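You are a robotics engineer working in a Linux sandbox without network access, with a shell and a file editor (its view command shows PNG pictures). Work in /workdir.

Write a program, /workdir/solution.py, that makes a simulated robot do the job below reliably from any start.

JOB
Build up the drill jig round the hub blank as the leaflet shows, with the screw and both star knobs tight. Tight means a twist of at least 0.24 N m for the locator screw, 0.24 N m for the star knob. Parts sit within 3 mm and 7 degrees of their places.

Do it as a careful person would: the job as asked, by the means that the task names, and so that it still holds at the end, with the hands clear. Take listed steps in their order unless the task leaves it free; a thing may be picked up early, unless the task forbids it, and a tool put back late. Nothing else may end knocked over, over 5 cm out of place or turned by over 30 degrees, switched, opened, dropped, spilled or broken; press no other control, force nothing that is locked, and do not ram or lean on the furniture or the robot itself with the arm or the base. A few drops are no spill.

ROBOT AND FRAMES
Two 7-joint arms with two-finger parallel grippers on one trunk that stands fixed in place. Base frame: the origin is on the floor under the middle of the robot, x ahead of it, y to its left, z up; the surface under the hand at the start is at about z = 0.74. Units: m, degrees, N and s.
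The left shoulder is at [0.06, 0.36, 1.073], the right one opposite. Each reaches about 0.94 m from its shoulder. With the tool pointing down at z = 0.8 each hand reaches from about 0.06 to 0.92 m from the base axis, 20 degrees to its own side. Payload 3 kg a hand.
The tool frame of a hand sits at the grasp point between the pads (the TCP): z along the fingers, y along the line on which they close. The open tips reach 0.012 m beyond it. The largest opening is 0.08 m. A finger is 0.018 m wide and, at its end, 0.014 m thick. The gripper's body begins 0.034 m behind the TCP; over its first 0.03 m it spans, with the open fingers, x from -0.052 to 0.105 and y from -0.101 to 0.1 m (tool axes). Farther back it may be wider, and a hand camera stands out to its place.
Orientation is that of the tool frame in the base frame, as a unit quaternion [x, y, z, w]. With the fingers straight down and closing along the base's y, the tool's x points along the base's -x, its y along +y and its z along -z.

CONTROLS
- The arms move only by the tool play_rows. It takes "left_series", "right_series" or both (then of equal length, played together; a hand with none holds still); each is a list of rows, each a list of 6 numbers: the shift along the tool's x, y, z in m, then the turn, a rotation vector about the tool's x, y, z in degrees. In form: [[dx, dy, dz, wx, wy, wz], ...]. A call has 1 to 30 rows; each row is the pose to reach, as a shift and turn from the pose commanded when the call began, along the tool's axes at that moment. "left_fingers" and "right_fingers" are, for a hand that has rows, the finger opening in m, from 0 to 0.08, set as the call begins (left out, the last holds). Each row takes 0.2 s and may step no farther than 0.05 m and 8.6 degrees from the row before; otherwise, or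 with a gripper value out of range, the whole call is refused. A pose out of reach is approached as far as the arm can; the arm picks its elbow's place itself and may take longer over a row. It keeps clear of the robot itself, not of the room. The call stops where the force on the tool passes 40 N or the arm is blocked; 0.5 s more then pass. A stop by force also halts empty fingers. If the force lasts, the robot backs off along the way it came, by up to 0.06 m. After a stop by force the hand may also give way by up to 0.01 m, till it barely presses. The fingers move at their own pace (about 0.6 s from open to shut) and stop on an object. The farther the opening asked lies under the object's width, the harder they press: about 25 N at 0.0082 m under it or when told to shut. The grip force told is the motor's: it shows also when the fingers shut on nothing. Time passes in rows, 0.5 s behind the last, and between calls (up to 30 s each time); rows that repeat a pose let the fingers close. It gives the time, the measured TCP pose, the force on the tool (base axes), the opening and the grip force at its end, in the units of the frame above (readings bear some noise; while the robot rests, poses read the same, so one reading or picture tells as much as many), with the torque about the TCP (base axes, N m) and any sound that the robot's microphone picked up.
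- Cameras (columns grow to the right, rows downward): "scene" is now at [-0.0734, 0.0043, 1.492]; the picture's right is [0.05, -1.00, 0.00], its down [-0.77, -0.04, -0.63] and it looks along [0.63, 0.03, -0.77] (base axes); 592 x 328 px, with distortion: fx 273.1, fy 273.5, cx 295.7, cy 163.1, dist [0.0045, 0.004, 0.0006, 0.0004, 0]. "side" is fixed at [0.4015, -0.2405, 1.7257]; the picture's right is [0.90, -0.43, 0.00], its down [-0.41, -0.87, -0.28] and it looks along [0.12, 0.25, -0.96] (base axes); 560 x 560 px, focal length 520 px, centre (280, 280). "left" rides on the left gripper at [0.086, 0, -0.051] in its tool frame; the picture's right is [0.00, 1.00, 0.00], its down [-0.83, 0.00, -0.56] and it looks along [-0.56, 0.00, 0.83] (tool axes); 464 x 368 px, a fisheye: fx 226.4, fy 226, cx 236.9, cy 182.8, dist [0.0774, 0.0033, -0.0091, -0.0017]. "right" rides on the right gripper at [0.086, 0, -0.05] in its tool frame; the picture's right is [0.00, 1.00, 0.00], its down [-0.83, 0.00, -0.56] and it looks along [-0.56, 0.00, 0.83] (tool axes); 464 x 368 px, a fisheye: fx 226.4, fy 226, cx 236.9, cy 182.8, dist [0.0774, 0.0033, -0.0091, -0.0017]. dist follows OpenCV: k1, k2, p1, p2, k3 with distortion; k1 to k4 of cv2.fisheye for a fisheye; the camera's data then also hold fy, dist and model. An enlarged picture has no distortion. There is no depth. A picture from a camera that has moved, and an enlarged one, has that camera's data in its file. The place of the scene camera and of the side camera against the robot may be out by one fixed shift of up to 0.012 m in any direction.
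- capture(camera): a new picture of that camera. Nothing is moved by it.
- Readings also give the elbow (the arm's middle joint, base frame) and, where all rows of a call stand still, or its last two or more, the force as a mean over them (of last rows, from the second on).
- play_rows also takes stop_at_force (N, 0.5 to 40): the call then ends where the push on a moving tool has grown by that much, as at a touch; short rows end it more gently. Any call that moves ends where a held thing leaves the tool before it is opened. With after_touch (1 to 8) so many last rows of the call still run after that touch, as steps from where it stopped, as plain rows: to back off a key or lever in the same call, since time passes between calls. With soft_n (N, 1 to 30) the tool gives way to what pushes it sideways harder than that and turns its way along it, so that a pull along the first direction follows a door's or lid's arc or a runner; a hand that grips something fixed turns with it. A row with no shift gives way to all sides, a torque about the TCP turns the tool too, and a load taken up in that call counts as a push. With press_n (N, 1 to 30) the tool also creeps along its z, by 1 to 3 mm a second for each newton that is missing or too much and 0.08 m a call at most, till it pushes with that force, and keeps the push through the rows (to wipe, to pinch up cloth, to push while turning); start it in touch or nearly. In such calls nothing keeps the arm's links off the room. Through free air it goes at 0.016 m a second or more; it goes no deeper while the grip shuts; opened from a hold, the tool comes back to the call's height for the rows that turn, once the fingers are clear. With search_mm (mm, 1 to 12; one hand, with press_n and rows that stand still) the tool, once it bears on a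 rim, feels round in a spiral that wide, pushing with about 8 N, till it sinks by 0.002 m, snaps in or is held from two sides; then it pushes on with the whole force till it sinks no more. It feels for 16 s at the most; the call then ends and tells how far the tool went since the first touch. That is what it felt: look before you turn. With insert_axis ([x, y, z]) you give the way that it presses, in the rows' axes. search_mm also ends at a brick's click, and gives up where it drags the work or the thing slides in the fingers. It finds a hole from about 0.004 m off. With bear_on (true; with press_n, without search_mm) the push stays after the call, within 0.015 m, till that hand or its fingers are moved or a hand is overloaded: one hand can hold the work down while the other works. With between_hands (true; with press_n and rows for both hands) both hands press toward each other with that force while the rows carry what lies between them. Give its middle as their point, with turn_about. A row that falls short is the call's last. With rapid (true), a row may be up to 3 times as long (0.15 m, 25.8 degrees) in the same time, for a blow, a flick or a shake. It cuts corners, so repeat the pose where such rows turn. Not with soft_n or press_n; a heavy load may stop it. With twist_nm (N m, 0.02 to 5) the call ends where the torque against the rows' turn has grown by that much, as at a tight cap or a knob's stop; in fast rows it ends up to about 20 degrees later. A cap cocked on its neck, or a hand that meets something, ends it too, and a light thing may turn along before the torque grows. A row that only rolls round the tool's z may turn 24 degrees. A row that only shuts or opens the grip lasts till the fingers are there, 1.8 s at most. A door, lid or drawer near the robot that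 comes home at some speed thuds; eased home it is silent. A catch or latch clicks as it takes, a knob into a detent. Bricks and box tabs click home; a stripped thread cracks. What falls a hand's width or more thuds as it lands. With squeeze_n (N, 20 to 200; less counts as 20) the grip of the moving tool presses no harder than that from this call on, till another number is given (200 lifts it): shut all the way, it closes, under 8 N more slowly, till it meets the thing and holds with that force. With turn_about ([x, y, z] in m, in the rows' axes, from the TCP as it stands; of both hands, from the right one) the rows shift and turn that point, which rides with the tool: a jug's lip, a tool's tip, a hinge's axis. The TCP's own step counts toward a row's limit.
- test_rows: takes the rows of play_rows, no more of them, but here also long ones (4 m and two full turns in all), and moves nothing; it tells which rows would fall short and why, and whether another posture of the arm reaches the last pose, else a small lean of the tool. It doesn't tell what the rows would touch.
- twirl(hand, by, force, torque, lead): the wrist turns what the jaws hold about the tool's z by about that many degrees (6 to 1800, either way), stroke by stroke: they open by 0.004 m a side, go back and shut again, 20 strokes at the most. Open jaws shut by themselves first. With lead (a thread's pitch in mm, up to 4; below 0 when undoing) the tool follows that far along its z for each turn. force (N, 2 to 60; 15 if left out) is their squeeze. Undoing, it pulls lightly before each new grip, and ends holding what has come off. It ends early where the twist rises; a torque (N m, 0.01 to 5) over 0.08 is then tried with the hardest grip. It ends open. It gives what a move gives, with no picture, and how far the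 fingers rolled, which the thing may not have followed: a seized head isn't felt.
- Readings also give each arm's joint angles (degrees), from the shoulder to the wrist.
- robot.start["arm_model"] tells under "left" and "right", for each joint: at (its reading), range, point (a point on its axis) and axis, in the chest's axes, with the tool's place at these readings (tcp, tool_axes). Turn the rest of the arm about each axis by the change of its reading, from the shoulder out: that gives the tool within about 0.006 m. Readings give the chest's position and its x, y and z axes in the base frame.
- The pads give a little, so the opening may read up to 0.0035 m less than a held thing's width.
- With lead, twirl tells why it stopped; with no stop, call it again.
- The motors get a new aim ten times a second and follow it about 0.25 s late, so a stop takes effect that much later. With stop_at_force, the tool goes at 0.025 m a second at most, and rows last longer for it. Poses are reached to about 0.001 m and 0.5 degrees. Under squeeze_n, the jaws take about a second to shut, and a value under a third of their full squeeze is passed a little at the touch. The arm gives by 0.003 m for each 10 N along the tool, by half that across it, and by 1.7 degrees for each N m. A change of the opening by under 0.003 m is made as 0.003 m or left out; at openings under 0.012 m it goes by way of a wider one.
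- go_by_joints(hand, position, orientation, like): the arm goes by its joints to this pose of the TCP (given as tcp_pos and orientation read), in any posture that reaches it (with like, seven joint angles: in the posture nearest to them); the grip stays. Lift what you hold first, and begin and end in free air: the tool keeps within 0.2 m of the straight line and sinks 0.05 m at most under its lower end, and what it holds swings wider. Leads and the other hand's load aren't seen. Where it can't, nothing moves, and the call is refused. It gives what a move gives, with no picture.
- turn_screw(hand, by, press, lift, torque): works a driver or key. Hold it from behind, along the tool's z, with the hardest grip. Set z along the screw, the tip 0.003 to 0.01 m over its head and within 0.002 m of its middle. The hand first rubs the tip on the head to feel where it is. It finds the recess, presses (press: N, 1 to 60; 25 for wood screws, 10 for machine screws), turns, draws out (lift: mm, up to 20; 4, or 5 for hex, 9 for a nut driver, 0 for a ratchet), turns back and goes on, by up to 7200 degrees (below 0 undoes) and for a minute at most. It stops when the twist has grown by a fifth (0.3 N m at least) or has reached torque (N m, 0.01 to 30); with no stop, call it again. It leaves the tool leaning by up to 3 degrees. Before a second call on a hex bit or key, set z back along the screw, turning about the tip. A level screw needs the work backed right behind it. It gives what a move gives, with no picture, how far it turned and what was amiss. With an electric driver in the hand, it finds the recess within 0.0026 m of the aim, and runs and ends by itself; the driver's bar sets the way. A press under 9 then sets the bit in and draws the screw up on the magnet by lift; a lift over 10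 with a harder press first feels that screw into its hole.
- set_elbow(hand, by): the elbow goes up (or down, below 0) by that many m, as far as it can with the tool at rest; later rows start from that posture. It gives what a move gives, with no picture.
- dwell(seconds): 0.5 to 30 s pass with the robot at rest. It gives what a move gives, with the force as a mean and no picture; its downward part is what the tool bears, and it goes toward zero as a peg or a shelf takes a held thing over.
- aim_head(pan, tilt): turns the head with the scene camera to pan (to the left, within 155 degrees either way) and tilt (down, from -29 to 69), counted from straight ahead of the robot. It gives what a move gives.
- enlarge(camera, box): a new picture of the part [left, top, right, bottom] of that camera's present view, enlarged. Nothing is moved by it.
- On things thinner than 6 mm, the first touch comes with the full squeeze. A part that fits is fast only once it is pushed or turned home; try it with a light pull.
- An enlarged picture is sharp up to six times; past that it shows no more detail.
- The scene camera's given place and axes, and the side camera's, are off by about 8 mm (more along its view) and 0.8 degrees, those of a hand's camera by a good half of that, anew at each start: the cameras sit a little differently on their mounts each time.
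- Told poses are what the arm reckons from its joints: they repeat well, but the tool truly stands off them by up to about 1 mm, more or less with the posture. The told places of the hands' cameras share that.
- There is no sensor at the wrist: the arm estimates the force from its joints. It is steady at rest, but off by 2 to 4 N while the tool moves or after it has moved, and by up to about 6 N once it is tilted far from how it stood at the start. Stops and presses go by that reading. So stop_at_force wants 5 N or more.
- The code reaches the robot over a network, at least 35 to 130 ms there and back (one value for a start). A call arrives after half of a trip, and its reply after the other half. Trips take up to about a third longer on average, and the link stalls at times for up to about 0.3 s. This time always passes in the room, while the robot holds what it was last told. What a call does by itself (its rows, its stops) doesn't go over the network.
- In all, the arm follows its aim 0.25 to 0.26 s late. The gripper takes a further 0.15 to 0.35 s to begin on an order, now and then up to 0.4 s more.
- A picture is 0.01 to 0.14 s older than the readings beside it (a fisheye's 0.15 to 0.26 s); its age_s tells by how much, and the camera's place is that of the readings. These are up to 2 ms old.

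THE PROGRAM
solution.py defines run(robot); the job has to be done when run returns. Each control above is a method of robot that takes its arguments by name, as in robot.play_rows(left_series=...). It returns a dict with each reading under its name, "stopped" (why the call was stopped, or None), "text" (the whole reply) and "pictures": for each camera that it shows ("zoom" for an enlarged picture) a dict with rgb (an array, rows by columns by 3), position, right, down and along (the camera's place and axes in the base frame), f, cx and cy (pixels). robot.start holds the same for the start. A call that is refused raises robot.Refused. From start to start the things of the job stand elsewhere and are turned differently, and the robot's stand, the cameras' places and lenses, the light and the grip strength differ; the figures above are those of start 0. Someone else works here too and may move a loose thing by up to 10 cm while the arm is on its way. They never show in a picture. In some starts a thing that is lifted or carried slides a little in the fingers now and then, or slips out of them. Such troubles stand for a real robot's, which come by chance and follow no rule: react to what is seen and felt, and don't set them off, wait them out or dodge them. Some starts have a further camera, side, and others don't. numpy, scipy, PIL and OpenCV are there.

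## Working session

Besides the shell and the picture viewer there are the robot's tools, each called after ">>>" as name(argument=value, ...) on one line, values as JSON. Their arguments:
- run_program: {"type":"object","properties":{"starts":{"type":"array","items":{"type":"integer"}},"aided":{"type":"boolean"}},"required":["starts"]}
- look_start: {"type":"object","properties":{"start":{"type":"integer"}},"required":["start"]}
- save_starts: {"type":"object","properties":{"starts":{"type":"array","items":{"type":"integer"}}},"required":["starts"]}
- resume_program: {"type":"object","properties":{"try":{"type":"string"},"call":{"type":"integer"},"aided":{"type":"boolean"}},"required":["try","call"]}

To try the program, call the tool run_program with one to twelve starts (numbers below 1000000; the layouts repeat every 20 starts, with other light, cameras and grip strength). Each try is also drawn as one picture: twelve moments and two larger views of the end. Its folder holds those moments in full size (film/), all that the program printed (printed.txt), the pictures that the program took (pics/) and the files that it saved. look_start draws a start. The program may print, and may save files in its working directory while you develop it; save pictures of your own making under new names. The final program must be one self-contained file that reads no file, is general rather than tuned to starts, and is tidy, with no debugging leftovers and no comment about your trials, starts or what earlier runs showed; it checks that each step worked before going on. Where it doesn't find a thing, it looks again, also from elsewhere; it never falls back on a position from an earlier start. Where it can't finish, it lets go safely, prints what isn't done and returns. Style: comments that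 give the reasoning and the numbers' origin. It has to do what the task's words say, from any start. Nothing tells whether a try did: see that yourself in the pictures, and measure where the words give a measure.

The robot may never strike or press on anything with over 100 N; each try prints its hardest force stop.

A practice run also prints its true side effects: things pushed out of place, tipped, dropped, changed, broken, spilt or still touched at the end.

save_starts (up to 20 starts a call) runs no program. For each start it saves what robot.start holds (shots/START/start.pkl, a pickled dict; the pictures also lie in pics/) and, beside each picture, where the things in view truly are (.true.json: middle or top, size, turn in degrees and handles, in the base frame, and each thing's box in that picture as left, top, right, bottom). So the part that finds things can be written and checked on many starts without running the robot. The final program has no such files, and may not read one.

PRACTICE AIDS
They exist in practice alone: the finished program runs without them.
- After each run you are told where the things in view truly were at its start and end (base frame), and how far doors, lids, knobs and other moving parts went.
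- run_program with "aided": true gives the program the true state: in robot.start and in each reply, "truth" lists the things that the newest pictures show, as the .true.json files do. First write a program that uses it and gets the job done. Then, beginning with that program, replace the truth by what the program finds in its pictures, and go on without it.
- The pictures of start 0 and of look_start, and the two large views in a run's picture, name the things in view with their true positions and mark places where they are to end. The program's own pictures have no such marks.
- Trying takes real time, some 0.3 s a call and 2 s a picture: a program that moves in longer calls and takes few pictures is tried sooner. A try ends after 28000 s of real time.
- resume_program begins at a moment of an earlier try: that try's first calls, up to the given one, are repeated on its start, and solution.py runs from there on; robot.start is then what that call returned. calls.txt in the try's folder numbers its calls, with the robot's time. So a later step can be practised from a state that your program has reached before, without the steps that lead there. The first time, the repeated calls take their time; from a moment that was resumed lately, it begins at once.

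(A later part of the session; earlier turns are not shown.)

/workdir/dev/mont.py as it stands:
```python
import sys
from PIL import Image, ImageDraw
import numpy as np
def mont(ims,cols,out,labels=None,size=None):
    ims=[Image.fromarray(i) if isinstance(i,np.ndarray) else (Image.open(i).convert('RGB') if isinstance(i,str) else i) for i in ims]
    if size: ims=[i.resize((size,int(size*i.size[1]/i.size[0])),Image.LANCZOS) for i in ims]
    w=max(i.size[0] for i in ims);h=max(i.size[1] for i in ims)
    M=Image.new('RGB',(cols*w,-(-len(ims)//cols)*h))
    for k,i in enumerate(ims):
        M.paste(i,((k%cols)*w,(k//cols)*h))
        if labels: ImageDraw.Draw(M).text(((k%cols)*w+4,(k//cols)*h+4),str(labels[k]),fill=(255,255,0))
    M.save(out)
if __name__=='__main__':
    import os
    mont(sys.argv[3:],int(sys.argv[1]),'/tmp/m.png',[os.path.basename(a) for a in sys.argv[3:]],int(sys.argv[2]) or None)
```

```bash
cd /workdir && cat src/50_bench.py && sed -n 1,300p src/60_job.py
```

```text
# ---------------------------------------------------------------------------
# What is where on the bench
# ---------------------------------------------------------------------------

TRAY = 15 * MM  # the height of the wooden tray beside the jig
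# Ranges of warmth, greenness and lightness against the bench top (see View.colours).
PAINTS = {
    "bench": ((-0.1, -0.06, -1.2), (0.06, 0.06, 0.6)),
    "steel": ((0.09, -0.06, -0.25), (0.36, 0.07, 9)),
    "black": ((0.04, -0.1, -9), (0.36, 0.04, -0.2)),
    "blue": ((-9, -0.1, -9), (-0.18, 0.1, 9)),
    "brass": ((0.5, 0.15, -9), (9, 9, 9)),
    "red": ((0.5, -9, -9), (9, -0.18, 9)),
    "yellow": ((0.8, 0.3, -9), (9, 9, 9)),
    "green": ((-9, 0.12, -9), (0.5, 9, 9)),
    "wood": ((0.45, -0.1, -9), (1.4, 0.22, 9)),
}


def painted(colours, paint):
    low, high = PAINTS[paint]
    return ((colours > low) & (colours < high)).all(-1)


def blobs(views, paint, height, smallest, largest):
    """Places, at this height, of the patches of a paint whose width lies between the bounds."""
    places = []
    for view in views:
        mask = cv2.morphologyEx(painted(view.colours, paint).astype(np.uint8), cv2.MORPH_OPEN, np.ones((3, 3)))
        _, _, stats, centres = cv2.connectedComponentsWithStats(mask)
        for stat, place in zip(stats[1:], view.on_level(centres[1:], height)):
            width = np.sqrt(stat[cv2.CC_STAT_AREA] * 4 / np.pi) * view.pixel_size(place)
            if smallest < width < largest and all(length(place - other) > smallest / 2 for other in places):
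                places.append(place)
    return places


def paint_share(views, paint, points, own=None):
    """How many of the points that the views show have this paint."""
    hits = [painted(sample(view.colours, view.project(points)), paint)[view.shows(points, own)] for view in views]
    return np.concatenate(hits).sum() / max(sum(map(len, hits)), 10)


class Thing:
    """A shape at the place where it was last seen or put."""

    def __init__(self, shape, pose):
        self.shape, self.pose = shape, pose

    def __iter__(self):
        return iter((self.shape, self.pose))

    @property
    def middle(self):
        return self.pose.out(UP * self.shape.height / 2)

    @property
    def upright(self):
        return self.pose.tilt < 1

    def skin(self):
        return self.pose.out(self.shape.skin)

    def gap_to(self, point):
        """How far the point is from it, seen from above."""
        return length((self.skin() - point)[:, :2]).min()


def nearest_views(views, points):
    """Up to four views of the points, all by one arm: the two arms disagree by up to 3 mm."""
    views = sorted((view for view in views if view.shows(points).all()), key=lambda view: view.pixel_size(points[0]))
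    return max(([view for view in views[:5] if view.side == side][:4] for side in ("left", "right")), key=len)


def likeness(views, part):
    """How well a part matches the views, in its edges and its paint."""
    colour = min(paint_share(views, part.shape.paint, part.skin(), part.shape) / 0.6, 1)
    return match(views, *part, 0.7 * MM) * colour


def sightings(views, shape, wanted):
    """Where the shape seems to stand upright, as (likeness, Thing)."""
    for floor, ground in ((TABLE, "bench"), (TABLE + 5 * MM, "wood")):  # in the tray's holes, or on card
        for place in blobs(views, shape.paint, floor + shape.heart[2], 0.8 * shape.radius, 4.5 * shape.radius):
            pose = Pose(place - shape.heart)
            seeing = nearest_views(views, pose.out([UP * shape.height / 2, UP * shape.height]))
            # The leaflet's drawings look like parts, but they have no such floor round them.
            around = pose.out(ring(shape.radius + 8 * MM, 0)[0])
            if seeing and wanted(pose.pos) and paint_share(seeing, ground, around) > 0.15:
                pose = locate(seeing, shape, pose, 12 * MM, deviations(5 * MM, 2 * MM, 0.01, 10), shape.search_yaws)[0]
                yield likeness(seeing, Thing(shape, pose)), Thing(shape, pose)


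def identify(views, missing, known, inside):
    """Finds those of the missing shapes that stand upright: the best sightings that no other thing explains."""
    def vacant(place):
        return inside(place) and all(thing.gap_to(place) > 6 * MM for thing in [*known, *found])

    found, missing = [], list(missing)
    for large in (True, False):  # large things go first, since their bores and knobs look like small parts
        options = [option for shape in dict.fromkeys(missing) if (shape.radius > 30 * MM) == large
                   for option in sightings(views, shape, vacant)]
        for score, thing in sorted(options, key=lambda option: -option[0]):
            if score > 0.5 and thing.shape in missing and vacant(thing.pose.pos):
                found.append(thing)
                missing.remove(thing.shape)
    return found


def likely_places(views, shape, bench, known):
    """Where a fallen thing's heart may be: close over the known things, where many views show its paint."""
    places = np.stack([bench.area.points(TABLE + height) for height in np.arange(4, 120, 4) * MM])
    votes = looks = 0
    for view in views:
        pixels = view.project(places)
        votes = votes + sample(painted(view.colours, shape.paint).astype(np.float32), pixels)[..., 0]
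        looks = looks + view.inside(pixels)
    cells, relief = shape.radius / bench.area.cell, bench.relief(known)
    share = ndimage.gaussian_filter(votes / np.maximum(looks, 2), (0, cells / 2.5, cells / 2.5))
    ceiling = ndimage.maximum_filter(relief * bench.own, int(2 * cells)) + max(shape.heart[2] + 6 * MM, shape.radius)
    share *= bench.own & (relief - 6 * MM < places[..., 2]) & (places[..., 2] < ceiling)
    # By itself a thing makes a peak in the share; on something of its own paint it makes none.
    return places[(share > 0.6) | (share > 0.3) & (share > 0.85 * ndimage.maximum_filter(share, int(cells) + 2))]


def guesses(views, shape, places, hint):
    """Poses of a thing that may lie anyhow: good matches from the hint outwards, then the best of the rest."""
    doubtful = []
    while len(places):
        nearest = places[length((places - hint)[:, :2]).argmin()]
        near = length((places - nearest)[:, :2]) < 30 * MM + shape.radius
        clump, places = places[near][::max(int(shape.radius / (12 * MM)), 1)], places[~near]
        seeing = nearest_views(views, clump.mean(0, keepdims=True))
        if len(seeing) > 1:
            score, part = max(((likeness(seeing, Thing(shape, pose)), Thing(shape, pose)) for pose in
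                               tumble(seeing, shape, clump, max(shape.radius / 16, 2 * MM))), key=lambda fit: fit[0])
            if score > 0.5:
                yield part
            elif score > 0.2:
                doubtful.append((score, part))
    yield from (part for _, part in sorted(doubtful, key=lambda fit: -fit[0]))


class Bench:
    """A map of the bare bench top, and of the room that the things left unnamed may take up."""

    def __init__(self, views, middle, things):
        def share(test):
            return sum(test(colours) & seen for colours, seen in maps) / np.maximum(sum(seen for _, seen in maps), 1)

        self.area = area = Area(middle - [0.45, 0.55, 0], middle + [0.3, 0.5, 0], 4 * MM)
        maps = [view.from_above(view.colours, area, TABLE) for view in views]
        # Taller things hide the bench beside them in most views, so a third of the votes is enough.
        bare = share(lambda colours: painted(colours, "bench")) > 0.3
        beside = np.broadcast_to(bare.mean(0) < 0.1, area.shape)  # beyond the bench's side edge
        floor = ~np.maximum.accumulate(bare.mean(1, keepdims=True) > 0.4)  # before its front edge
        wood = ndimage.binary_opening(share(lambda colours: painted(colours, "wood")) > 0.5, np.ones((3, 3))) & ~beside
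        if beside.any():  # the next bench is known by the colour that it has just beyond the seam
            strip = beside & (ndimage.distance_transform_edt(beside) * area.cell < 60 * MM)
            tint = np.median(np.vstack([colours[seen & strip] for colours, seen in maps]), 0)
            bare |= beside & (share(lambda colours: (abs(colours - tint) < (0.15, 0.06, 0.5)).all(-1)) > 0.3)
        named = self.footprints(thing for thing in things if thing.shape is not KEY) & ~wood
        taken = ndimage.binary_opening(~(bare | floor | named), np.ones((4, 4)))
        # The tallest block is 40 mm high. What reaches farther than 60 mm from the bare bench
        # belongs to a neighbour's job, or is a leaflet that leans back by 21 degrees or more.
        remote = ndimage.distance_transform_edt(taken) * area.cell > 60 * MM
        heights = np.where(beside | remote & ~wood, 0.15, np.where(wood, TRAY, 41 * MM)) * taken
        labels = ndimage.label(ndimage.binary_opening(taken & ~wood & ~beside, np.ones((3, 3))))[0]
        leaflets = np.isin(labels, labels[remote]) & (labels > 0)
        ramps = np.cumsum(leaflets, 0) * area.cell / np.tan(np.radians(21))
        heights[leaflets] = np.minimum(ramps[leaflets], 0.27)
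        self.own, self.bare = ~floor & ~leaflets & ~(taken & beside), ~taken & ~floor & ~beside
        self.heights, self.tops = heights, area.points(TABLE + heights)[heights > 0]

    def bears(self, place):
        return self.own[self.area.cells(place)]

    def relief(self, things):
        """The level of what is uppermost in each cell."""
        levels = TABLE + self.heights
        for skin in (thing.skin() for thing in things):
            np.maximum.at(levels, self.area.cells(skin), skin[:, 2])
        return levels

    def footprints(self, things):
        covered = np.zeros(self.area.shape, bool)
        for thing in things:
            covered[self.area.cells(thing.skin())] = True
        return ndimage.binary_dilation(covered, np.ones((5, 5)))

    def free_spots(self, things, wanted):
        """Among the wanted places, those with the most bare bench round them."""
        room = ndimage.distance_transform_edt(self.bare & ~self.footprints(things))[::5, ::5]
        places = self.area.points(TABLE)[::5, ::5]
        room = np.minimum(room * wanted(places) * self.area.cell, 0.1)
        places = places[room >= 0.8 * room.max()]
        return places[::-(-len(places) // 10)]  # ten at most

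    def rule_out(self, place):
        self.bare &= length((self.area.points(TABLE) - place)[..., :2]) > 30 * MM

# ---------------------------------------------------------------------------
# The leaflet's steps, and the ways to take hold of a part
# ---------------------------------------------------------------------------

TRAVEL = TABLE + 0.245  # at this TCP height the hand's body passes over the 0.27 high leaflet
WIDE_VIEW = [100, 0, 374, 274]  # the part of a hand camera's picture that shows the bench below it
TIGHT = 0.45  # N m: the 0.24 asked for, plus the 0.2 by which the wrist's torque reading may be off


class Step(Thing):
    """A part in its seat, which is given in the frame of the jig's base or of the key's block.

    `host` is the step whose part guides it in, `entry` how far over its seat it first meets
    that part, and `thread` how far over its seat it has to be turned from, by `lead` mm a turn.
    """

    def __init__(self, shape, place=(0, 0), height=0, host=None, entry=0, thread=0, lead=0):
        self.shape, self.seat, self.host = shape, Pose([*place[:2], height * MM]), host
        self.entry, self.thread, self.lead = entry * MM, thread * MM, lead
        self.ground, self.frame = host.ground if host else self, None
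        self.yaws = shape.seat_yaws
        self.begun = False

    @property
    def pose(self):
        return self.ground.frame @ self.seat

    @pose.setter
    def pose(self, seen):
        self.ground.frame = Pose(seen.pos, spin(seen.yaw)) @ self.seat.inverse()


def leaflet_steps():
    """The steps in the leaflet's order; the heights (mm) were measured by touch."""
    base, middle = Step(BASE), (0, 0)
    locator = Step(LOCATOR, middle, 17, base, entry=3)
    plate = Step(PLATE, middle, 62, base, entry=24.4)
    return [base, locator,
            Step(SCREW, middle, 8.7, locator, entry=35.3, thread=6.3, lead=1.25),
            *(Step(BUTTON, hole, 11, base, entry=9) for hole in BASE.holes),
            Step(HUB, middle, 29.5, base, entry=14.5),
            *(Step(SLEEVE, stud, 20, base, entry=66.4) for stud in BASE.studs),
            plate,
            *(Step(KNOB, stud, 74, plate, entry=12.4, thread=11, lead=1.5) for stud in BASE.studs),
            *(Step(LARGE_BUSH, hole, 62, plate, entry=12) for hole in PLATE.large_holes),
            *(Step(SMALL_BUSH, hole, 62, plate, entry=12) for hole in PLATE.small_holes)]


def grasp(shape, yaw, pitch=0):
    """The tool in an upright part's frame; pitched, it stays higher by what its tips' corners dip."""
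    angle = np.radians(pitch)
    dip = (12 * np.cos(angle) + 9 * abs(np.sin(angle)) - 12) * MM
    return Pose(UP * (shape.grip + dip), hand_axes(yaw) @ turn([0, pitch, 0]))


def grasps(part, pitch):
    """The tool's poses, in the part's frame, for taking it as it rests with the hand pitched so."""
    shape, rest = part.shape, part.rest
    if not rest.tilt:
        return [grasp(shape, yaw, pitch) for yaw in shape.grip_yaws] if pitch in shape.pitches else []
    tools, pad = [], grid([-9, 9], [0], [-7, 12]) * MM
    body = np.vstack([grid(*box.T) for box in hand_boxes(0)[6:]])
    for yaw in range(0, 360, 10) if rest.tilt > 150 else (90, -90):
        tool = Pose(np.zeros(3), rest.axes.T @ hand_axes(yaw) @ turn([0, pitch, 0]))
        # A fallen part is mostly taken by its stem, with the pads ending just short of its usual grip.
        span = tool.out(pad)[:, 2]
        tool = tool.raised(shape.grip - 12 * MM - span.min() if by_top(tool) else shape.stem_end - span.max())
        # Where the tips would come within 1.5 mm of the bench, the hand stays higher.
        lacking = max(1.5 * MM - (rest @ tool).out(pad)[:, 2].min(), 0) / max(rest.axes[2, 1], 0.5)
        tool = tool.moved([0, lacking, 0])
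        if lacking < 10.5 * MM and (rest @ tool).out(body)[:, 2].min() > 3 * MM:
            tools.append(tool)
    return tools


def by_top(hold):
    """Whether a part is held from its top, so that the hand can stand it upright."""
    return hold.tilt > 145


def ready(hold):
    """Whether a part is held straight from its top, as fitting it needs."""
    return hold.tilt > 174


def passable(hold):
    """Whether a part is held by its stem with its top clear of the hand's body and camera."""
    return hold.tilt < 96 and hold.axis[0] < 0.1


def clearance(tool, opening, points):
    """The least gap between the points and the hand on its way along its axis to this pose."""
    local = tool.into(points)
    local = local[(local[:, 2] < 11.5 * MM) & (length(local[:, :2]) < 0.13), None]
    low, high = hand_boxes(opening).transpose(1, 0, 2)
    gaps = np.maximum(low - local, local - high)
    gaps[..., 2] = local[..., 2] - high[:, 2]
    return gaps.max(2).min(initial=1.0)


def blind(tool, points):
    """Whether points stand between the TCP and the hand's camera, 86 mm beside and 51 mm behind it."""
    x, y, z = tool.into(points).T
    return ((abs(y) < 10 * MM) & (0 < x) & (x < 86 * MM) & (z < 5 * MM - 0.6 * x)).any()


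def backed_off(tool, distance):
    """Back along the tool's axis, but straight up where it leans only to right a held part."""
    return tool.moved(distance * (UP if tool.tilt > 174 else -tool.axis))


def overhead(tool, height=TRAVEL):
    """The pose at travelling height from which the hand comes straight to this one."""
    return backed_off(tool, max(height - tool.pos[2], 0) / max(-tool.axis[2], 0.5))


# ---------------------------------------------------------------------------
# The job
# ---------------------------------------------------------------------------

class Job:
    def __init__(self, robot):
        self.robot = robot
        self.arms = [Arm(robot, "left"), Arm(robot, "right")]
        self.steps = leaflet_steps()
        self.base, self.done = self.steps[0], self.steps[:1]  # the base is there from the start
        self.rack = Step(KEY, host=Step(BLOCK), entry=32.5)
        self.rack.yaws = (0,)  # the key goes back the way it stood
        self.bench = None
        self.loose = []  # the key and the parts that are not yet built in
        self.stale = True  # whether the bench has to be surveyed again
        self.surveys = 0
        self.bumps = []  # poses of the tool at which something went wrong
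        self.tasks = [("find the jig's base", self.find_jig), ("make room round the jig", self.make_room)]
        for step in self.steps[1:]:
            self.tasks.append((f"fit the {step.shape.name}", self.fit, step))
            if step.shape is SCREW:
                self.tasks += [("tighten the locator screw", self.tighten, step), ("put the key back", self.return_key)]

    # -- Moving about -------------------------------------------------------

    def other(self, arm):
        return self.arms[arm is self.arms[0]]

    def park(self, arm):
        if not arm.parked:
            arm.move(overhead(arm.aim), arm.parking)
            arm.lift_elbow()

    def travel(self, arm, goal, fingers=None):
        """Up, across and down to the goal, with the other arm out of the way."""
        self.park(self.other(arm))
        arm.move(overhead(arm.aim), overhead(goal), goal, rest=1, fingers=fingers)
        arm.lift_elbow()

    def passing_height(self, arm, tool):
        """The least height at which the hand and its load pass everything at this place by 12 mm."""
        load = Thing(arm.held.shape, tool @ arm.held.pose)
        points = self.obstacles(self.done + self.loose, tool.pos)
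        span = max(load.shape.radius, load.shape.height / 2 * load.pose.lying) + 16 * MM
        below = points[length((points - load.middle)[:, :2]) < span, 2].max(initial=TABLE + 5 * MM)
        tool = tool.raised(below + 12 * MM - load.foot[2])
        while tool.pos[2] < TRAVEL and clearance(tool, arm.opening, points) < 12 * MM:
            tool = tool.raised(8 * MM)
        return tool.pos[2]

    def carry(self, arm, goal):
        """Travels slowly and as low as things allow: what slips out from high up may bounce off the bench."""
        self.park(self.other(arm))
        start = overhead(arm.aim, self.passing_height(arm, arm.aim))
        tools = [start, *arm.path(start, goal, 20 * MM)]
        heights = np.array([self.passing_height(arm, tool) for tool in tools])
        heights[-1] = max(heights[-1], goal.pos[2])
        rows = np.arange(len(tools))
        heights = (heights - 25 * MM * abs(rows[:, None] - rows)).max(1)  # it climbs 25 mm a row at most
        tools = [tool.at_height(height) for tool, height in zip(tools, heights)]
        arm.move(tools[0], tools[1:], goal, stride=20 * MM, rest=1)
        arm.lift_elbow()

    def obstacles(self, things, place):
        points = np.vstack([self.bench.tops, *(thing.skin() for thing in things)])
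        return points[length((points - place)[:, :2]) < 0.22]

    def cost(self, arm, tool, opening, points):
        """How awkward a pose is; one unit counts like a millimetre less room for the hand."""
        wrist = abs(arm.coordinates(tool)[6] - arm.middle_yaw(tool.pos))
        spare = min(arm.spare_reach(tool), arm.spare_reach(overhead(tool)))
        if wrist > 150 or spare < 10 * MM:
            return np.inf
        tight = max(10 - clearance(tool, opening, points) / MM, 0)
        if tight > 10 and clearance(backed_off(tool, 70 * MM), opening, points) < 0:
            return np.inf  # up to there the hand moves fast, and not by feel
        bumps = sum(tool.matches(bump, 30 * MM, 35) for bump in self.bumps)
        reach = max(3 - spare / 0.03, 0) + arm.cramped(tool.pos) / 0.015
        return tight + max(tight - 6, 0) + wrist / 60 + reach + 15 * bumps

    # -- Looking round ------------------------------------------------------

    def find_jig(self):
        """Finds the base by its green recess, then calibrates both hand cameras on it."""
        arm = self.arms[0]
        for lookout in ((0.55, 0.03), (0.55, -0.12), (0.55, 0.2), (0.68, 0.03), (0.45, 0.03)):
            self.travel(arm, Pose([*lookout, 1.05], DOWN))
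            views = [arm.enlarge(WIDE_VIEW)]
            fits = [locate(views, BASE, Pose([*place[:2], TABLE]), 9 * MM, deviations(5 * MM, 8 * MM, 0.3, 4),
                           steps(90, 4) + half_turn)
                    for place in blobs(views, "green", TABLE + 18 * MM, 10 * MM, 35 * MM) for half_turn in (0, 180)]
            pose, fit = max(fits, key=lambda option: option[1], default=(None, 0))
            if fit > 0.45:
                self.base.pose = pose
                if all(self.calibrate(each) for each in self.arms[::-1]):
                    return
        raise Trouble("the jig's base was not found")

    def calibrate(self, arm):
        """Views the base from six sides, which tells how the camera really sits on the hand."""
        base, views, fits = self.base.pose, [], []
        for yaw, back, height, lean in ((20, 0.04, 0.15, 0), (-60, 0.04, 0.15, 0), (-150, 0.04, 0.15, 0),
                                        (-90, 0, 0.17, -20), (-90, 0.02, 0.17, 22), (-30, 0, 0.22, 0)):
            axes = hand_axes(arm.sign * yaw)
            goal = arm.within_reach(Pose(base.pos + UP * height - back * axes[:, 0], axes @ turn([0, lean, 0])))
            if views:
                arm.move(goal, rest=1)
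            else:
                self.travel(arm, goal)
            views.append(arm.look(base.pos + UP * 0.03, 0.22))
            fits.append(locate(views[-1:], BASE, base, 20 * MM, deviations(10 * MM, 8 * MM, 0.5, 3))[0])
        mount, base, error = fit_mount(views, fits, base)
        if error < 0.7 * MM:
            arm.mount, self.base.pose = mount, base
        return error < 0.7 * MM

    def on_bench(self, place):
        """Whether a place belongs to this job's stretch of the bench, not to a neighbour's."""
        ahead, left, _ = place - self.base.pose.pos
        return -0.35 < ahead < 0.27 and -0.48 < left < 0.4 and (self.bench is None or self.bench.bears(place))

    def survey(self):
        """Pictures the whole bench, each time from other places, and finds what is not yet built in."""
        middle = self.base.pose.pos + level(0.03, 137 * self.surveys) * (self.surveys > 0)
        self.surveys += 1
        views = []
        for arm in sorted(self.arms, key=lambda arm: abs(arm.aim.pos[1])):
            near, far = (0.02, 0.21) if arm.sign > 0 else (-0.14, -0.33)
            for ahead, left in ((0.05, near), (0.05, far), (-0.09, far), (-0.09, near), (-0.23, near), (-0.23, far)):
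                self.travel(arm, arm.within_reach(overhead(Pose(middle + [ahead, left, 0], DOWN))), fingers=0.08)
                views.append(arm.enlarge(WIDE_VIEW))
                views[-1].blockers = self.done[1:]
        missing = [KEY] + [step.shape for step in self.steps if step not in self.done]
        self.loose, self.stale = identify(views, missing, self.done, self.on_bench), False
        if self.bench is None:
            self.bench = Bench(views, self.base.pose.pos, self.done + self.loose)

    def see_host(self, views, host, reach):
        """Brings the jig's or the block's pose up to date from the part that the next one goes into."""
        # Tightening can turn the base on the bench; the round locator shows nothing of that.
        yaws = (0,) if host.shape is LOCATOR else steps(1.5 * reach / MM, 1.5)
        pose, fit = locate(views, host.shape, host.pose, reach, deviations(3 * MM, 2 * MM, 0.2, 1), yaws)
        if fit > 0.45:
            host.pose = pose
        return fit > 0.45

    def find_again(self, arm, ground):
        """Seeks the base or the block from higher up, as far round as someone may have pushed it."""
        arm.move(overhead(arm.aim), rest=1)
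        pose, fit = locate([arm.look(ground.middle, 0.4)], ground.shape, ground.pose, 0.11,
                           deviations(5 * MM, MM, 0.01, 5), steps(45, 5))
        if fit > 0.35:
            ground.pose = pose

    # -- Picking up and setting down ----------------------------------------

    def can_fit(self, arm, shape):
        """Whether the arm reaches the seat that the next part of this shape goes to."""
        step = next((step for step in self.steps[len(self.done):] if step.shape is shape), self.base)
        return arm.spare_reach(overhead(Pose(step.pose.pos, DOWN))) > 15 * MM

    def best_grasp(self, part, built):
        """The least awkward way to take a part, as (cost, arm, the tool in the part's frame)."""
        points = self.obstacles([thing for thing in built + self.loose if thing is not part], part.pose.pos)
        options = [(np.inf, None, None)]
        for pitch in Shape.pitches:
            if min(option[0] for option in options) < 4:
                break
            for arm, tool in itertools.product(self.arms, grasps(part, pitch)):
                hold, goal = tool.inverse(), part.pose @ tool
                # Unless it can be fitted or handed over like this, it has to be set down and taken again.
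                direct = ready(hold) and self.can_fit(arm, part.shape) or passable(hold)
                cost = self.cost(arm, goal, part.shape.opening, points) + 2 * blind(goal, points)
                options.append((cost + 4 * (not direct) + abs(pitch) / 10, arm, tool))
        return min(options, key=lambda option: option[0])

    def look_closely(self, arm, part):
        """Sees just where and how the part rests; gives the view, or None if it rests otherwise than thought."""
        shape, rest = part.shape, part.rest
        # A fallen part may point the other way, and then has to be in the picture just as well.
        span = 2 * max(shape.radius, shape.blob_height * rest.lying) + 44 * MM
        views = [arm.look(part.pose.out(UP * shape.blob_height) if rest.lying else part.middle, span)]
        options = []
        for other in shape.rests:
```

```bash
cd /workdir && sed -n 300,620p src/60_job.py; cat dev/core.py
```

```text
        for other in shape.rests:
            pose = part.pose if other is rest else other.moved(part.foot)
            pose, fit = locate(views, shape, pose, 9 * MM, deviations(5 * MM, 0.1 * MM, 0.01, 5), shape.looks(other))
            options.append((fit - (other is not rest) * (0.03 if rest.tilt else 0.1), pose))  # parts seldom fall
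        fit, pose = max(options, key=lambda option: option[0])
        if fit < 0.25:
            raise Trouble(f"the {shape.name} is not where it was")
        as_thought, part.pose = pose.matches(part.pose, 0.1, 12), pose
        return views[0] if as_thought else None

    def close_in(self, arm, part, tool, view, in_air=False):
        """From 70 mm away, where `view` was taken, brings the fingers round the part by sight, and shuts them."""
        shape, views = part.shape, [view]
        rise, tilt, plane = (3 * MM, 1, part.pose.axes) if in_air else (0.1 * MM, 0.01, np.eye(3))
        for gap, reach in ((25 * MM, 3 * MM), (0, 2 * MM)):
            goal = backed_off(part.pose @ tool, gap)
            if arm.go(goal, stride=5 * MM, rest=1, stop_at_force=10) and arm.gap_to(goal) > 2 * MM:
                raise Trouble(f"the hand met something on its way to the {shape.name}")
            view = arm.look(part.middle, max(2 * shape.radius, shape.height * bool(part.rest.tilt)) + 30 * MM)
            pose, fit = locate([view], shape, part.pose, reach, deviations(5 * MM, rise, tilt, 5), plane=plane)
            if fit > 0.25:
                views.append(view)
                part.pose = refine(views, shape, pose, deviations(3 * MM, 3 * MM, tilt, 3))
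            elif gap:  # in the last look a neighbour may hide it
                raise Trouble(f"the {shape.name} is not where it was")
        if arm.gap_to(part.pose @ tool) > 0.7 * MM:
            arm.go(part.pose @ tool, stride=MM, rest=1, stop_at_force=10)
        arm.seize(part, shape.width if by_top(tool) else shape.stem_width)
        arm.rest = shape.rests[0] if by_top(tool) else part.rest

    def pick(self, arm, part, tool):
        """Lifts the part, unless a close look shows that it has to be taken in another way."""
        self.bumps.append(part.pose @ tool)
        self.stale = True  # both hold until the part is safely in the hand
        self.travel(arm, backed_off(part.pose @ tool, 70 * MM), fingers=part.shape.opening)
        view = self.look_closely(arm, part)
        if view:
            self.close_in(arm, part, tool, view)
            if part.shape is KEY and not part.rest.tilt:
                self.rack.pose = part.pose
            self.loose.remove(part)
        self.bumps.pop()
        self.stale = False
        if view:
            arm.move(arm.aim.raised(self.rack.entry + 5 * MM if part.shape is KEY else 12 * MM), stride=6 * MM)

    def release(self, arm):
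        arm.let_go()
        arm.move(backed_off(arm.aim, 45 * MM), rest=1)

    def best_pose(self, arm, poses):
        """Of poses for the held thing at one place, the index of the one that is least awkward for the hand."""
        shape, points = arm.held.shape, self.obstacles(self.done + self.loose, poses[0].pos)
        costs = [self.cost(arm, arm.tool_for(pose), shape.opening, points) for pose in poses]
        if min(costs) == np.inf:
            raise Trouble(f"the {arm.side} arm cannot bring the {shape.name} to its place")
        return int(np.argmin(costs))

    def set_down(self, arm):
        """Sets the held part down on a free spot where it can be taken from above."""
        def wanted(places):
            distance = length((places - arm.shoulder)[..., :2])
            return (places[..., 0] < base[0] + 0.03) & (distance < 0.72) & (arm.cramped(places) == 0)

        shape, base = arm.held.shape, self.base.pose.pos
        spot = min(self.bench.free_spots(self.done + self.loose, wanted),
                   key=lambda spot: self.best_grasp(Thing(shape, Pose(spot)), self.steps)[0])
        poses = [Pose([*spot[:2], base[2]], spin(yaw)) @ arm.rest for yaw in range(0, 360, 30)]
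        if arm.rest.tilt:  # turned so that it can be taken for handing over
            poses = [pose for pose in poses if self.best_grasp(Thing(shape, pose), self.done)[0] < 4] or poses
        pose = poses[self.best_pose(arm, poses)]
        self.carry(arm, arm.tool_for(pose).raised(25 * MM))
        arm.see_held()
        goal = arm.tool_for(pose)
        arm.move(goal.raised(6 * MM), stride=8 * MM, stop_at_force=20)
        arm.go(goal.raised(-8 * MM), stride=1.5 * MM, stop_at_force=7)
        arm.check_hold()
        if arm.pose.pos[2] > goal.pos[2] + 5 * MM:
            self.bench.rule_out(spot)
            raise Trouble(f"there is no room to set the {shape.name} down")
        self.loose.append(Thing(shape, pose))
        self.release(arm)

    def hand_over(self, giver):
        """Rights a fallen part: both hands lean towards each other, and the free one takes it by its top."""
        (shape, hold), taker = giver.held, self.other(giver)
        lean = turn([0, (hold.tilt - 180) / 2, 0])
        self.travel(giver, Pose([0.45, 0, TRAVEL], hand_axes(-90 * giver.sign) @ lean))
        giver.check_hold()
        part = Thing(shape, giver.pose @ hold)
        tool = min((grasp(shape, yaw) for yaw in shape.grip_yaws),
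                   key=lambda tool: abs(taker.coordinates(part.pose @ tool)[6] + 80 * taker.sign))
        taker.move(*(backed_off(part.pose @ tool, gap) for gap in (0.2, 70 * MM)), rest=1, fingers=shape.opening)
        view = taker.look(part.middle, max(2 * shape.radius, shape.height) + 44 * MM)
        part.pose, fit = locate([view], shape, part.pose, 7 * MM, deviations(3 * MM, 3 * MM, 1, 2), plane=part.pose.axes)
        if fit < 0.25:
            raise Trouble(f"the {shape.name} is not seen in the other hand")
        self.close_in(taker, part, tool, view, in_air=True)
        self.release(giver)

    def put_away(self, arm):
        if arm.held.shape is KEY and by_top(arm.held.pose):
            self.insert(arm, self.rack)
            self.loose.append(Thing(KEY, self.rack.pose))
            self.release(arm)
        else:
            self.set_down(arm)

    def fetch(self, shape):
        """Ends with a thing of this shape held straight from its top; gives the arm."""
        for _ in range(8):
            arm = next((arm for arm in self.arms if arm.held), None)
            if arm is None:
                if self.stale or not any(part.shape is shape for part in self.loose):
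                    self.survey()
                options = [(*self.best_grasp(part, self.done), part) for part in self.loose if part.shape is shape]
                cost, arm, tool, part = min(options, key=lambda option: option[0], default=[np.inf] * 4)
                if cost == np.inf:
                    self.stale = True
                    raise Trouble(f"no {shape.name} was found within reach")
                self.pick(arm, part, tool)
            elif arm.held.shape is shape and ready(arm.held.pose) and self.can_fit(arm, shape):
                return arm
            elif arm.held.shape is shape and passable(arm.held.pose):
                self.hand_over(arm)
            else:
                self.put_away(arm)
        raise Trouble(f"the {shape.name} could not be taken by its top")

    def make_room(self):
        """Moves into the open those parts that the growing jig would shut in."""
        for arm in self.arms:
            if arm.held:
                self.set_down(arm)
        if self.stale:
            self.survey()
        for part in [part for part in self.loose if part.shape.radius < 30 * MM]:
            last = max(k for k, step in enumerate(self.steps) if step.shape is part.shape)
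            later = self.best_grasp(part, self.steps[:last])[0]
            cost, arm, tool = self.best_grasp(part, self.done)
            if later > max(cost + 3, 7):
                self.pick(arm, part, tool)
                if arm.held:
                    self.set_down(arm)

    # -- Fitting the parts --------------------------------------------------

    def line_up(self, arm, step):
        """Brings the held thing over the step's seat by sight; gives the tool's pose for it there."""
        shape, views = arm.held.shape, []
        yaw = step.yaws[self.best_pose(arm, [step.pose.spun(yaw) for yaw in step.yaws])]
        for gap, around, reach in ((32 * MM, 150 * MM, 6 * MM), (14 * MM, 50 * MM, 2 * MM)):
            goal = arm.tool_for(step.pose.spun(yaw)).raised(step.entry + gap)
            if views:
                arm.move(goal, stride=20 * MM, rest=1)
            else:
                self.carry(arm, goal)
            arm.see_held()
            views.append(arm.look(step.pose.out(UP * (step.entry + gap / 3)), 2 * shape.radius + around))
            views[-1].blockers = self.done + [Thing(shape, arm.pose @ arm.held.pose)]
            if not self.see_host(views, step.host, reach):
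                self.bumps.append(arm.tool_for(step.pose.spun(yaw)))
                self.find_again(arm, step.ground)
                raise Trouble(f"the {step.host.shape.name} is not where it was")
        return arm.tool_for(step.pose.spun(yaw))

    def lower(self, arm, goal, entry):
        """Feels the held thing down to the goal from `entry` over it; gives how far it stays short."""
        arm.move(goal.raised(entry + 3 * MM), stride=2 * MM, rest=1)
        arm.settle(goal.raised(entry + 2 * MM))
        arm.go(goal.raised(-4 * MM), stride=1.5 * MM, stop_at_force=8)
        for _ in range(2):
            arm.check_hold()
            if arm.pose.pos[2] - goal.pos[2] < min(2 * MM, 0.3 * entry):
                break
            arm.search()
        return arm.pose.pos[2] - goal.pos[2]

    def insert(self, arm, step):
        """Sets the held thing into its seat or onto its thread; gives the tool's pose for it when home."""
        goal = self.line_up(arm, step)
        step.begun = True
        # After a touch the hand gives way, so a seated part reads up to 3 mm short.
        if self.lower(arm, goal.raised(step.thread), step.entry - step.thread) > 3.2 * MM:
            arm.move(arm.aim.at_height(goal.pos[2] + step.entry + 10 * MM), stride=3 * MM)
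            raise Trouble(f"the {step.shape.name} does not go into its place")
        return goal

    def screw_down(self, arm, step, goal):
        """Turns the part between the fingers down its thread; they end open."""
        torque = TIGHT if step.shape is KNOB else 0.12  # the screw is tightened with the key
        arm.held = None
        left = arm.pose.pos[2] - goal.pos[2] - 1.5 * MM
        for _ in range(6):
            reply = arm.work(self.robot.twirl, by=1800, force=20, torque=torque, lead=step.lead)
            if "torque asked for" in (reply["stopped"] or ""):
                return
            # The hand lags behind the thread, so it is brought down to where the part must be by now.
            left = max(left - reply["fingers rolled"] / 360 * step.lead * MM, 0)
            arm.go(arm.aim.at_height(goal.pos[2] + left), stride=1.5 * MM, stop_at_force=8)
        raise Trouble(f"the {step.shape.name} does not get tight")

    def inspect(self, arm, step):
        """From just above the seat: the part that stands in or over it, or None."""
        shape = step.shape
        views = [arm.look(step.middle, 2 * shape.radius + 70 * MM)]
        views[0].blockers = self.done + [step]
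        self.see_host(views, step.host, 3 * MM)
        poses = [step.pose.spun(yaw) for yaw in (shape.search_yaws if shape is KNOB else (0,))]
        fits = []
        # One view hardly tells a shift along its ray, so a place over the seat has to match clearly better.
        for rise, handicap in ((0, 0), (step.entry + 3 * MM, 0.08)):
            pose = search(views, shape, poses, (steps(rise / 2, 0.5 * MM) + rise / 2)[:, None] * UP, 0.7 * MM)
            pose = refine(views, shape, pose, deviations(0.5 * MM, 0.5 * MM, 0.01, 5))
            fits.append((match(views, shape, pose) - handicap, pose))
        fit, pose = max(fits, key=lambda option: option[0])
        return Thing(shape, pose) if fit > 0.4 else None

    def fit(self, step):
        """Puts a part in; after trouble it goes on with whatever that has left at the seat."""
        shape, part = step.shape, None
        if step.begun and not any(arm.held for arm in self.arms):
            _, arm, tool = self.best_grasp(Thing(shape, step.pose), self.done)
            self.travel(arm, backed_off(step.pose @ tool, 45 * MM + step.entry), fingers=shape.opening)
            part = self.inspect(arm, step)
        rise = part.pose.pos[2] - step.pose.pos[2] if part else np.inf
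        if rise > step.thread + 2 * MM:
            if part:
                self.loose.append(part)
                self.pick(arm, part, tool)
            arm = self.fetch(shape)
            goal = self.insert(arm, step)
        elif step.lead:
            goal = part.pose.at_height(step.pose.pos[2]) @ tool
            self.close_in(arm, part, tool, arm.look(part.middle, 2 * shape.radius + 44 * MM))
        if step.lead:
            self.screw_down(arm, step, goal)
        arm.grip(shape.opening)
        arm.held = None
        arm.move(backed_off(arm.aim, 45 * MM), rest=1)
        part = self.inspect(arm, step)
        if not part or length(part.pose.pos - step.pose.pos) > 2.5 * MM:
            self.bumps.append(arm.aim.raised(-45 * MM))
            raise Trouble(f"the {shape.name} is not seen in its seat")
        self.done.append(step)

    def tighten(self, screw):
        """Tightens the locator screw with the key."""
        head = Step(KEY, height=(screw.seat.pos[2] + SCREW.height - TIP.low) / MM, host=screw.host,
                    entry=18)  # from that much higher the black tip is seen beside the black head
        arm = self.fetch(KEY)
        goal = self.line_up(arm, head)
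        arm.move(goal.raised(7 * MM), stride=8 * MM)
        arm.settle(goal.raised(4 * MM))
        report = arm.work(self.robot.turn_screw, by=1080, press=10, lift=5, torque=TIGHT)["stopped"]
        slack = arm.aim
        # The proof is a slow further turn, which has to meet clearly more than the twist asked for.
        stopped = arm.go([slack.spun(-angle) for angle in range(1, 16)], twist_nm=0.33)
        arm.move(slack, rest=1)  # drawn out under twist, the key would drag the jig along
        arm.move(slack.raised(15 * MM), stride=3 * MM)
        if "torque grew" not in (stopped or ""):
            self.bumps.append(slack)
            raise Trouble(f"the key has not tightened the screw: {report}")

    def return_key(self):
        self.put_away(self.fetch(KEY))

    # -- Keeping going ------------------------------------------------------

    def recover(self):
        """After trouble the hands draw back and go up, with whatever they still hold."""
        for arm in self.arms:
            if arm.held and not arm.holds():
                arm.held, self.stale = None, True
            if not arm.parked:
                arm.go(backed_off(arm.aim, 25 * MM), stride=5 * MM)
                arm.go(overhead(arm.aim))

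    def attempt(self, action, *arguments):
        """Tries an action up to six times; tells whether it worked."""
        for _ in range(6):
            try:
                action(*arguments)
                return True
            except (Trouble, self.robot.Refused) as trouble:
                print(f"Setback: {trouble}.")
                self.recover()
        return False

    def leave(self, arm):
        """Leaves the hand empty and clear of the work."""
        if arm.held:
            self.put_away(arm)
        self.park(arm)

    def build(self):
        """Works through the tasks as far as they succeed; gives the words for those left undone."""
        while self.tasks and self.attempt(*self.tasks[0][1:]):
            del self.tasks[0]
        undone = [words for words, *_ in self.tasks]
        for arm in sorted(self.arms, key=lambda arm: arm.held is None):
            if not self.attempt(self.leave, arm):
                undone.append(f"empty and withdraw the {arm.side} hand")
        return undone


def run(robot):
    undone = Job(robot).build()
    print("Not done: " + "; ".join(undone) + "." if undone else "The jig is built.")
import glob,pickle,sys
sys.path.insert(0,'/workdir/dev')
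for _f in sorted(glob.glob('/workdir/src/*.py')): exec(compile(open(_f).read(),_f,'exec'))
from mont import mont
np.set_printoptions(suppress=True,linewidth=200,precision=4)
def draw(view,items,scale=1):
    im=cv2.resize(view.rgb,None,fx=scale,fy=scale,interpolation=cv2.INTER_CUBIC).copy()
    for shape,pose in items:
        for u in view.outline(shape,pose)[1]:
            cv2.circle(im,tuple(np.round(((u+0.5)*scale-0.5)*16).astype(int)),16,(0,255,0) if getattr(shape,'paint','')!='steel' else (255,0,0),-1,cv2.LINE_AA,4)
    return im
def ortho(view,c,z,half,px):
    s=np.arange(-half,half,px); X,Y=np.meshgrid(-s,-s,indexing='ij')
    P=np.stack([c[0]+X,c[1]+Y,np.full_like(X,z)],-1)
    return sample(view.rgb,view.project(P))
def pack(v,tag=''):
    return dict(tag=tag,side=v.side,pic=dict(rgb=v.rgb,position=v.told.pos,right=v.told.axes[:,0],down=v.told.axes[:,1],along=v.told.axes[:,2],f=v.focal[0],fy=v.focal[1],cx=v.centre[0],cy=v.centre[1],dist=v.bend,model='fisheye' if v.bend is not None else None),tool=(v.tool.pos,v.tool.axes),opening=v.opening,mount=((v.told.inverse()@v.pose).pos,(v.told.inverse()@v.pose).axes))
def unpack(d,mount=None):
    v=View(d['pic'],d.get('side','left'),mount or Pose(*d['mount']),Pose(*d['tool']),d['opening']); v.tag=d['tag']; return v
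NOTES=[]
def note(tag,views,things,fit):
    """dev only: overlay pictures"""
    import os
    os.makedirs('ov',exist_ok=True)
    for v in views:
        n=len(NOTES); NOTES.append(pack(v,tag))
        NOTES[-1]['things']=[(t.shape.name,t.pose.pos,t.pose.axes) for t in things]
        NOTES[-1]['blockers']=[(t.shape.name,t.pose.pos,t.pose.axes) for t in v.blockers]
        pickle.dump(NOTES[-1],open(f'ov/{n:03d}.pkl','wb'))
        cv2.imwrite(f'ov/{n:03d}_{tag}.jpg',draw(v,things)[...,::-1])
        print(f'   [{n}] {tag} fit {fit:.2f}',[(t.pose.pos.round(4).tolist(),round(t.pose.yaw,1)) for t in things])
SHAPES={s.name:s for s in list(globals().values()) if isinstance(s,Shape)}
def layout_of(robot):
    T=pickle.load(open('/workdir/alltruth.pkl','rb'))
    now=np.array([t['centre'] for t in robot.start['truth']])
    return min(T,key=lambda k:np.linalg.norm(now[:,None]-np.array([t['centre'] for t in T[k]]),axis=2).min(1).sum()),T
def load_notes(run):
    out=[]
    for f in sorted(glob.glob(f'/workdir/runs/{run}/ov/*.pkl')):
        d=pickle.load(open(f,'rb')); v=unpack(d)
        v.things=[Thing(SHAPES[n],Pose(p,a)) for n,p,a in d['things']]
        v.blockers=[Thing(SHAPES[n],Pose(p,a)) for n,p,a in d['blockers']]
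        v.n=int(f[-7:-4]); out.append(v)
    return out
def bright(im,g=0.6): return (255*(im/255.)**g).astype(np.uint8)
class Timed:
    """dev only: real time per control, and the non-reading lines of replies"""
    def __init__(s,r): s.r=r; s.start=r.start; s.Refused=r.Refused; s.T={}; s.last=None; s.t=0
    def __getattr__(s,n):
        import time
        def f(**k):
            t=time.time(); rep=getattr(s.r,n)(**k); e=s.T.setdefault(n,[0,0]); e[0]+=1; e[1]+=time.time()-t
            if n in('twirl','turn_screw','set_elbow') or k.get('search_mm') or k.get('press_n') or (rep.get('stopped') and 'as much as was asked' not in rep['stopped']) or 'sound' in rep.get('text','') or 'short' in rep.get('text','') or 'reach' in rep.get('text',''):
                import re
                print('   >>',n,rep.get('t'),rep.get('stopped'),'|',' / '.join(l for l in rep['text'].split('\n') if not re.match(r'(left_|right_|chest|t:|head pan)',l))[:700])
            s.t=rep.get('t',s.t)
            if 'truth' in rep: s.last=rep['truth']
            return rep
        return f
def load_start(s):
    f=glob.glob(f'/workdir/runs/00[89]_start{100+s}/views.pkl')[0]
    return [unpack(d) for d in pickle.load(open(f,'rb'))]
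def load_cal(s):
    M=pickle.load(open('/workdir/dev/mounts.pkl','rb')); V=load_start(s)
    for v in V:
        side=v.tag.split()[0] if ' ' in v.tag else 'left'
        v.side=side; v.pose=v.told@Pose(*M[s,side][:2])
    return V,Pose(*M[s,'right'][2:])
def truth_things(s):
    T=pickle.load(open('/workdir/alltruth.pkl','rb'))
    return [Thing(SHAPES[t['name']],Pose([*t['centre'][:2],t['foot_top_z'][0]],spin(t['yaw']+(90 if t['name'] in('jig base','bush plate') else 0)))) for t in T[s%20]]
def found_things(s):
    return [Thing(SHAPES[n],Pose(p,a)) for n,p,a in pickle.load(open('/workdir/dev/found.pkl','rb'))[s]]
class Pk(pickle.Pickler):
    def persistent_id(s,o):
        if isinstance(o,type) and globals().get(o.__name__) is o and o.__module__==Pose.__module__: return ('c',o.__name__)
        if isinstance(o,Shape): return ('s',o.name)
        if isinstance(o,Timed): return ('r',)
def load_job(path,robot):
    class U(pickle.Unpickler):
        def persistent_load(s,p): return globals()[p[1]] if p[0]=='c' else SHAPES[p[1]] if p[0]=='s' else robot
    job=U(open(path,'rb')).load()
    if job.bench and not hasattr(job.bench,'own'): job.bench.own=np.ones(job.bench.area.shape,bool)
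    if robot:
        for a in job.arms: a.read(robot.start)
    return job
def dev_run(robot,body):
    """dev only: log to a file, overlay every match outside the surveys"""
    import time,traceback,os
    global match,identify
    out=sys.stdout; sys.stdout=open('log.txt','w',buffering=1); t0=time.time()
    robot=Timed(robot); m0,i0=match,identify; quiet=[0]; last=[None]
    def m(views,shape,pose,slack=0.3*MM):
        f=m0(views,shape,pose,slack)
        if not quiet[0] and views:
            note(sys._getframe(2 if sys._getframe(1).f_code.co_name=='locate' else 1).f_code.co_name,views[-1:],[Thing(shape,pose)],f)
        return f
    def i(views,missing,*a,**k):
        quiet[0]+=1
        pickle.dump([pack(v,'survey') for v in views],open(f'survey{len(NOTES):03d}.pkl','wb'))
        try: r=i0(views,missing,*a,**k)
        finally: quiet[0]-=1
        print(f'   identified {len(r)} of {len(missing)}',[(t.shape.name[:9],*t.middle.round(3).tolist(),round(t.pose.tilt)) for t in r]); return r
    match,identify=m,i
    def trace(cls,name,before=None,after=None):
        f0=getattr(cls,name)
        def f(*a,**k):
            if before: before(*a,**k)
            r=f0(*a,**k)
            if after: after(r,*a,**k)
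            return r
        f.__name__=name
        setattr(cls,name,f)
    r0=Arm.read
    def rd(a,rep):
        a.force=np.array(rep[a.side+'_force']); a.joints=np.array(rep[a.side+'_joint angles']).round(); return r0(a,rep)
    Arm.read=rd
    def at(job,action,*a):
        n=sum(v[0] for v in robot.T.values()); print('==',action.__name__,*[x.shape.name for x in a if hasattr(x,'shape')],'call',n,'t',robot.t,*[x.joints for x in job.arms])
        os.makedirs('state',exist_ok=True); Pk(open(f'state/{n:03d}.pkl','wb')).dump(job)
    trace(Job,'attempt',at)
    trace(Job,'pick',lambda j,arm,part,tool:print(f'   pick {arm.side} {part.shape.name} at {part.middle} tilt {part.pose.tilt:.0f} hand {arm.coordinates(part.pose@tool)[3:].round()} cost {j.best_grasp(part,j.done)[0]:.1f}'))
    trace(Job,'set_down',lambda j,arm:print('   set down',arm.held.shape.name),lambda r,j,arm:print('   set down at',j.loose[-1].pose.pos))
    trace(Job,'hand_over',lambda j,arm:print('   hand over',arm.held.shape.name),lambda r,j,arm:print('   handed over',[a.joints for a in j.arms]))
    trace(Job,'calibrate',None,lambda r,j,arm:print('   calibrated',arm.side,r))
    trace(Job,'lower',None,lambda r,j,arm,goal,e:print('   down',(arm.pose.pos-goal.pos)/MM,arm.force))
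    trace(Job,'screw_down',None,lambda r,j,arm,s,goal:print('   turned to',(arm.pose.pos-goal.pos)/MM))
    trace(Job,'inspect',None,lambda r,j,arm,s:print('   seat',r and (r.pose.pos-s.pose.pos)/MM))
    trace(Arm,'search',lambda a:print('   search from',a.pose.pos))
    trace(Arm,'seize',None,lambda r,a,p,w:print('   seized',a.held.pose.pos/MM,round(a.held.pose.tilt,1),a.opening))
    trace(Arm,'see_held',None,lambda r,a:print('   held',a.held.pose.pos/MM,round(a.held.pose.tilt,1),a.opening))
    try: body(robot)
    except Exception: traceback.print_exc(file=sys.stdout)
    print('real',time.time()-t0,robot.T)
    sys.stdout=out
    print(''.join(l for l in open('log.txt') if l.startswith(('Setback','Traceback','Not done','The jig')))[:1200])
```

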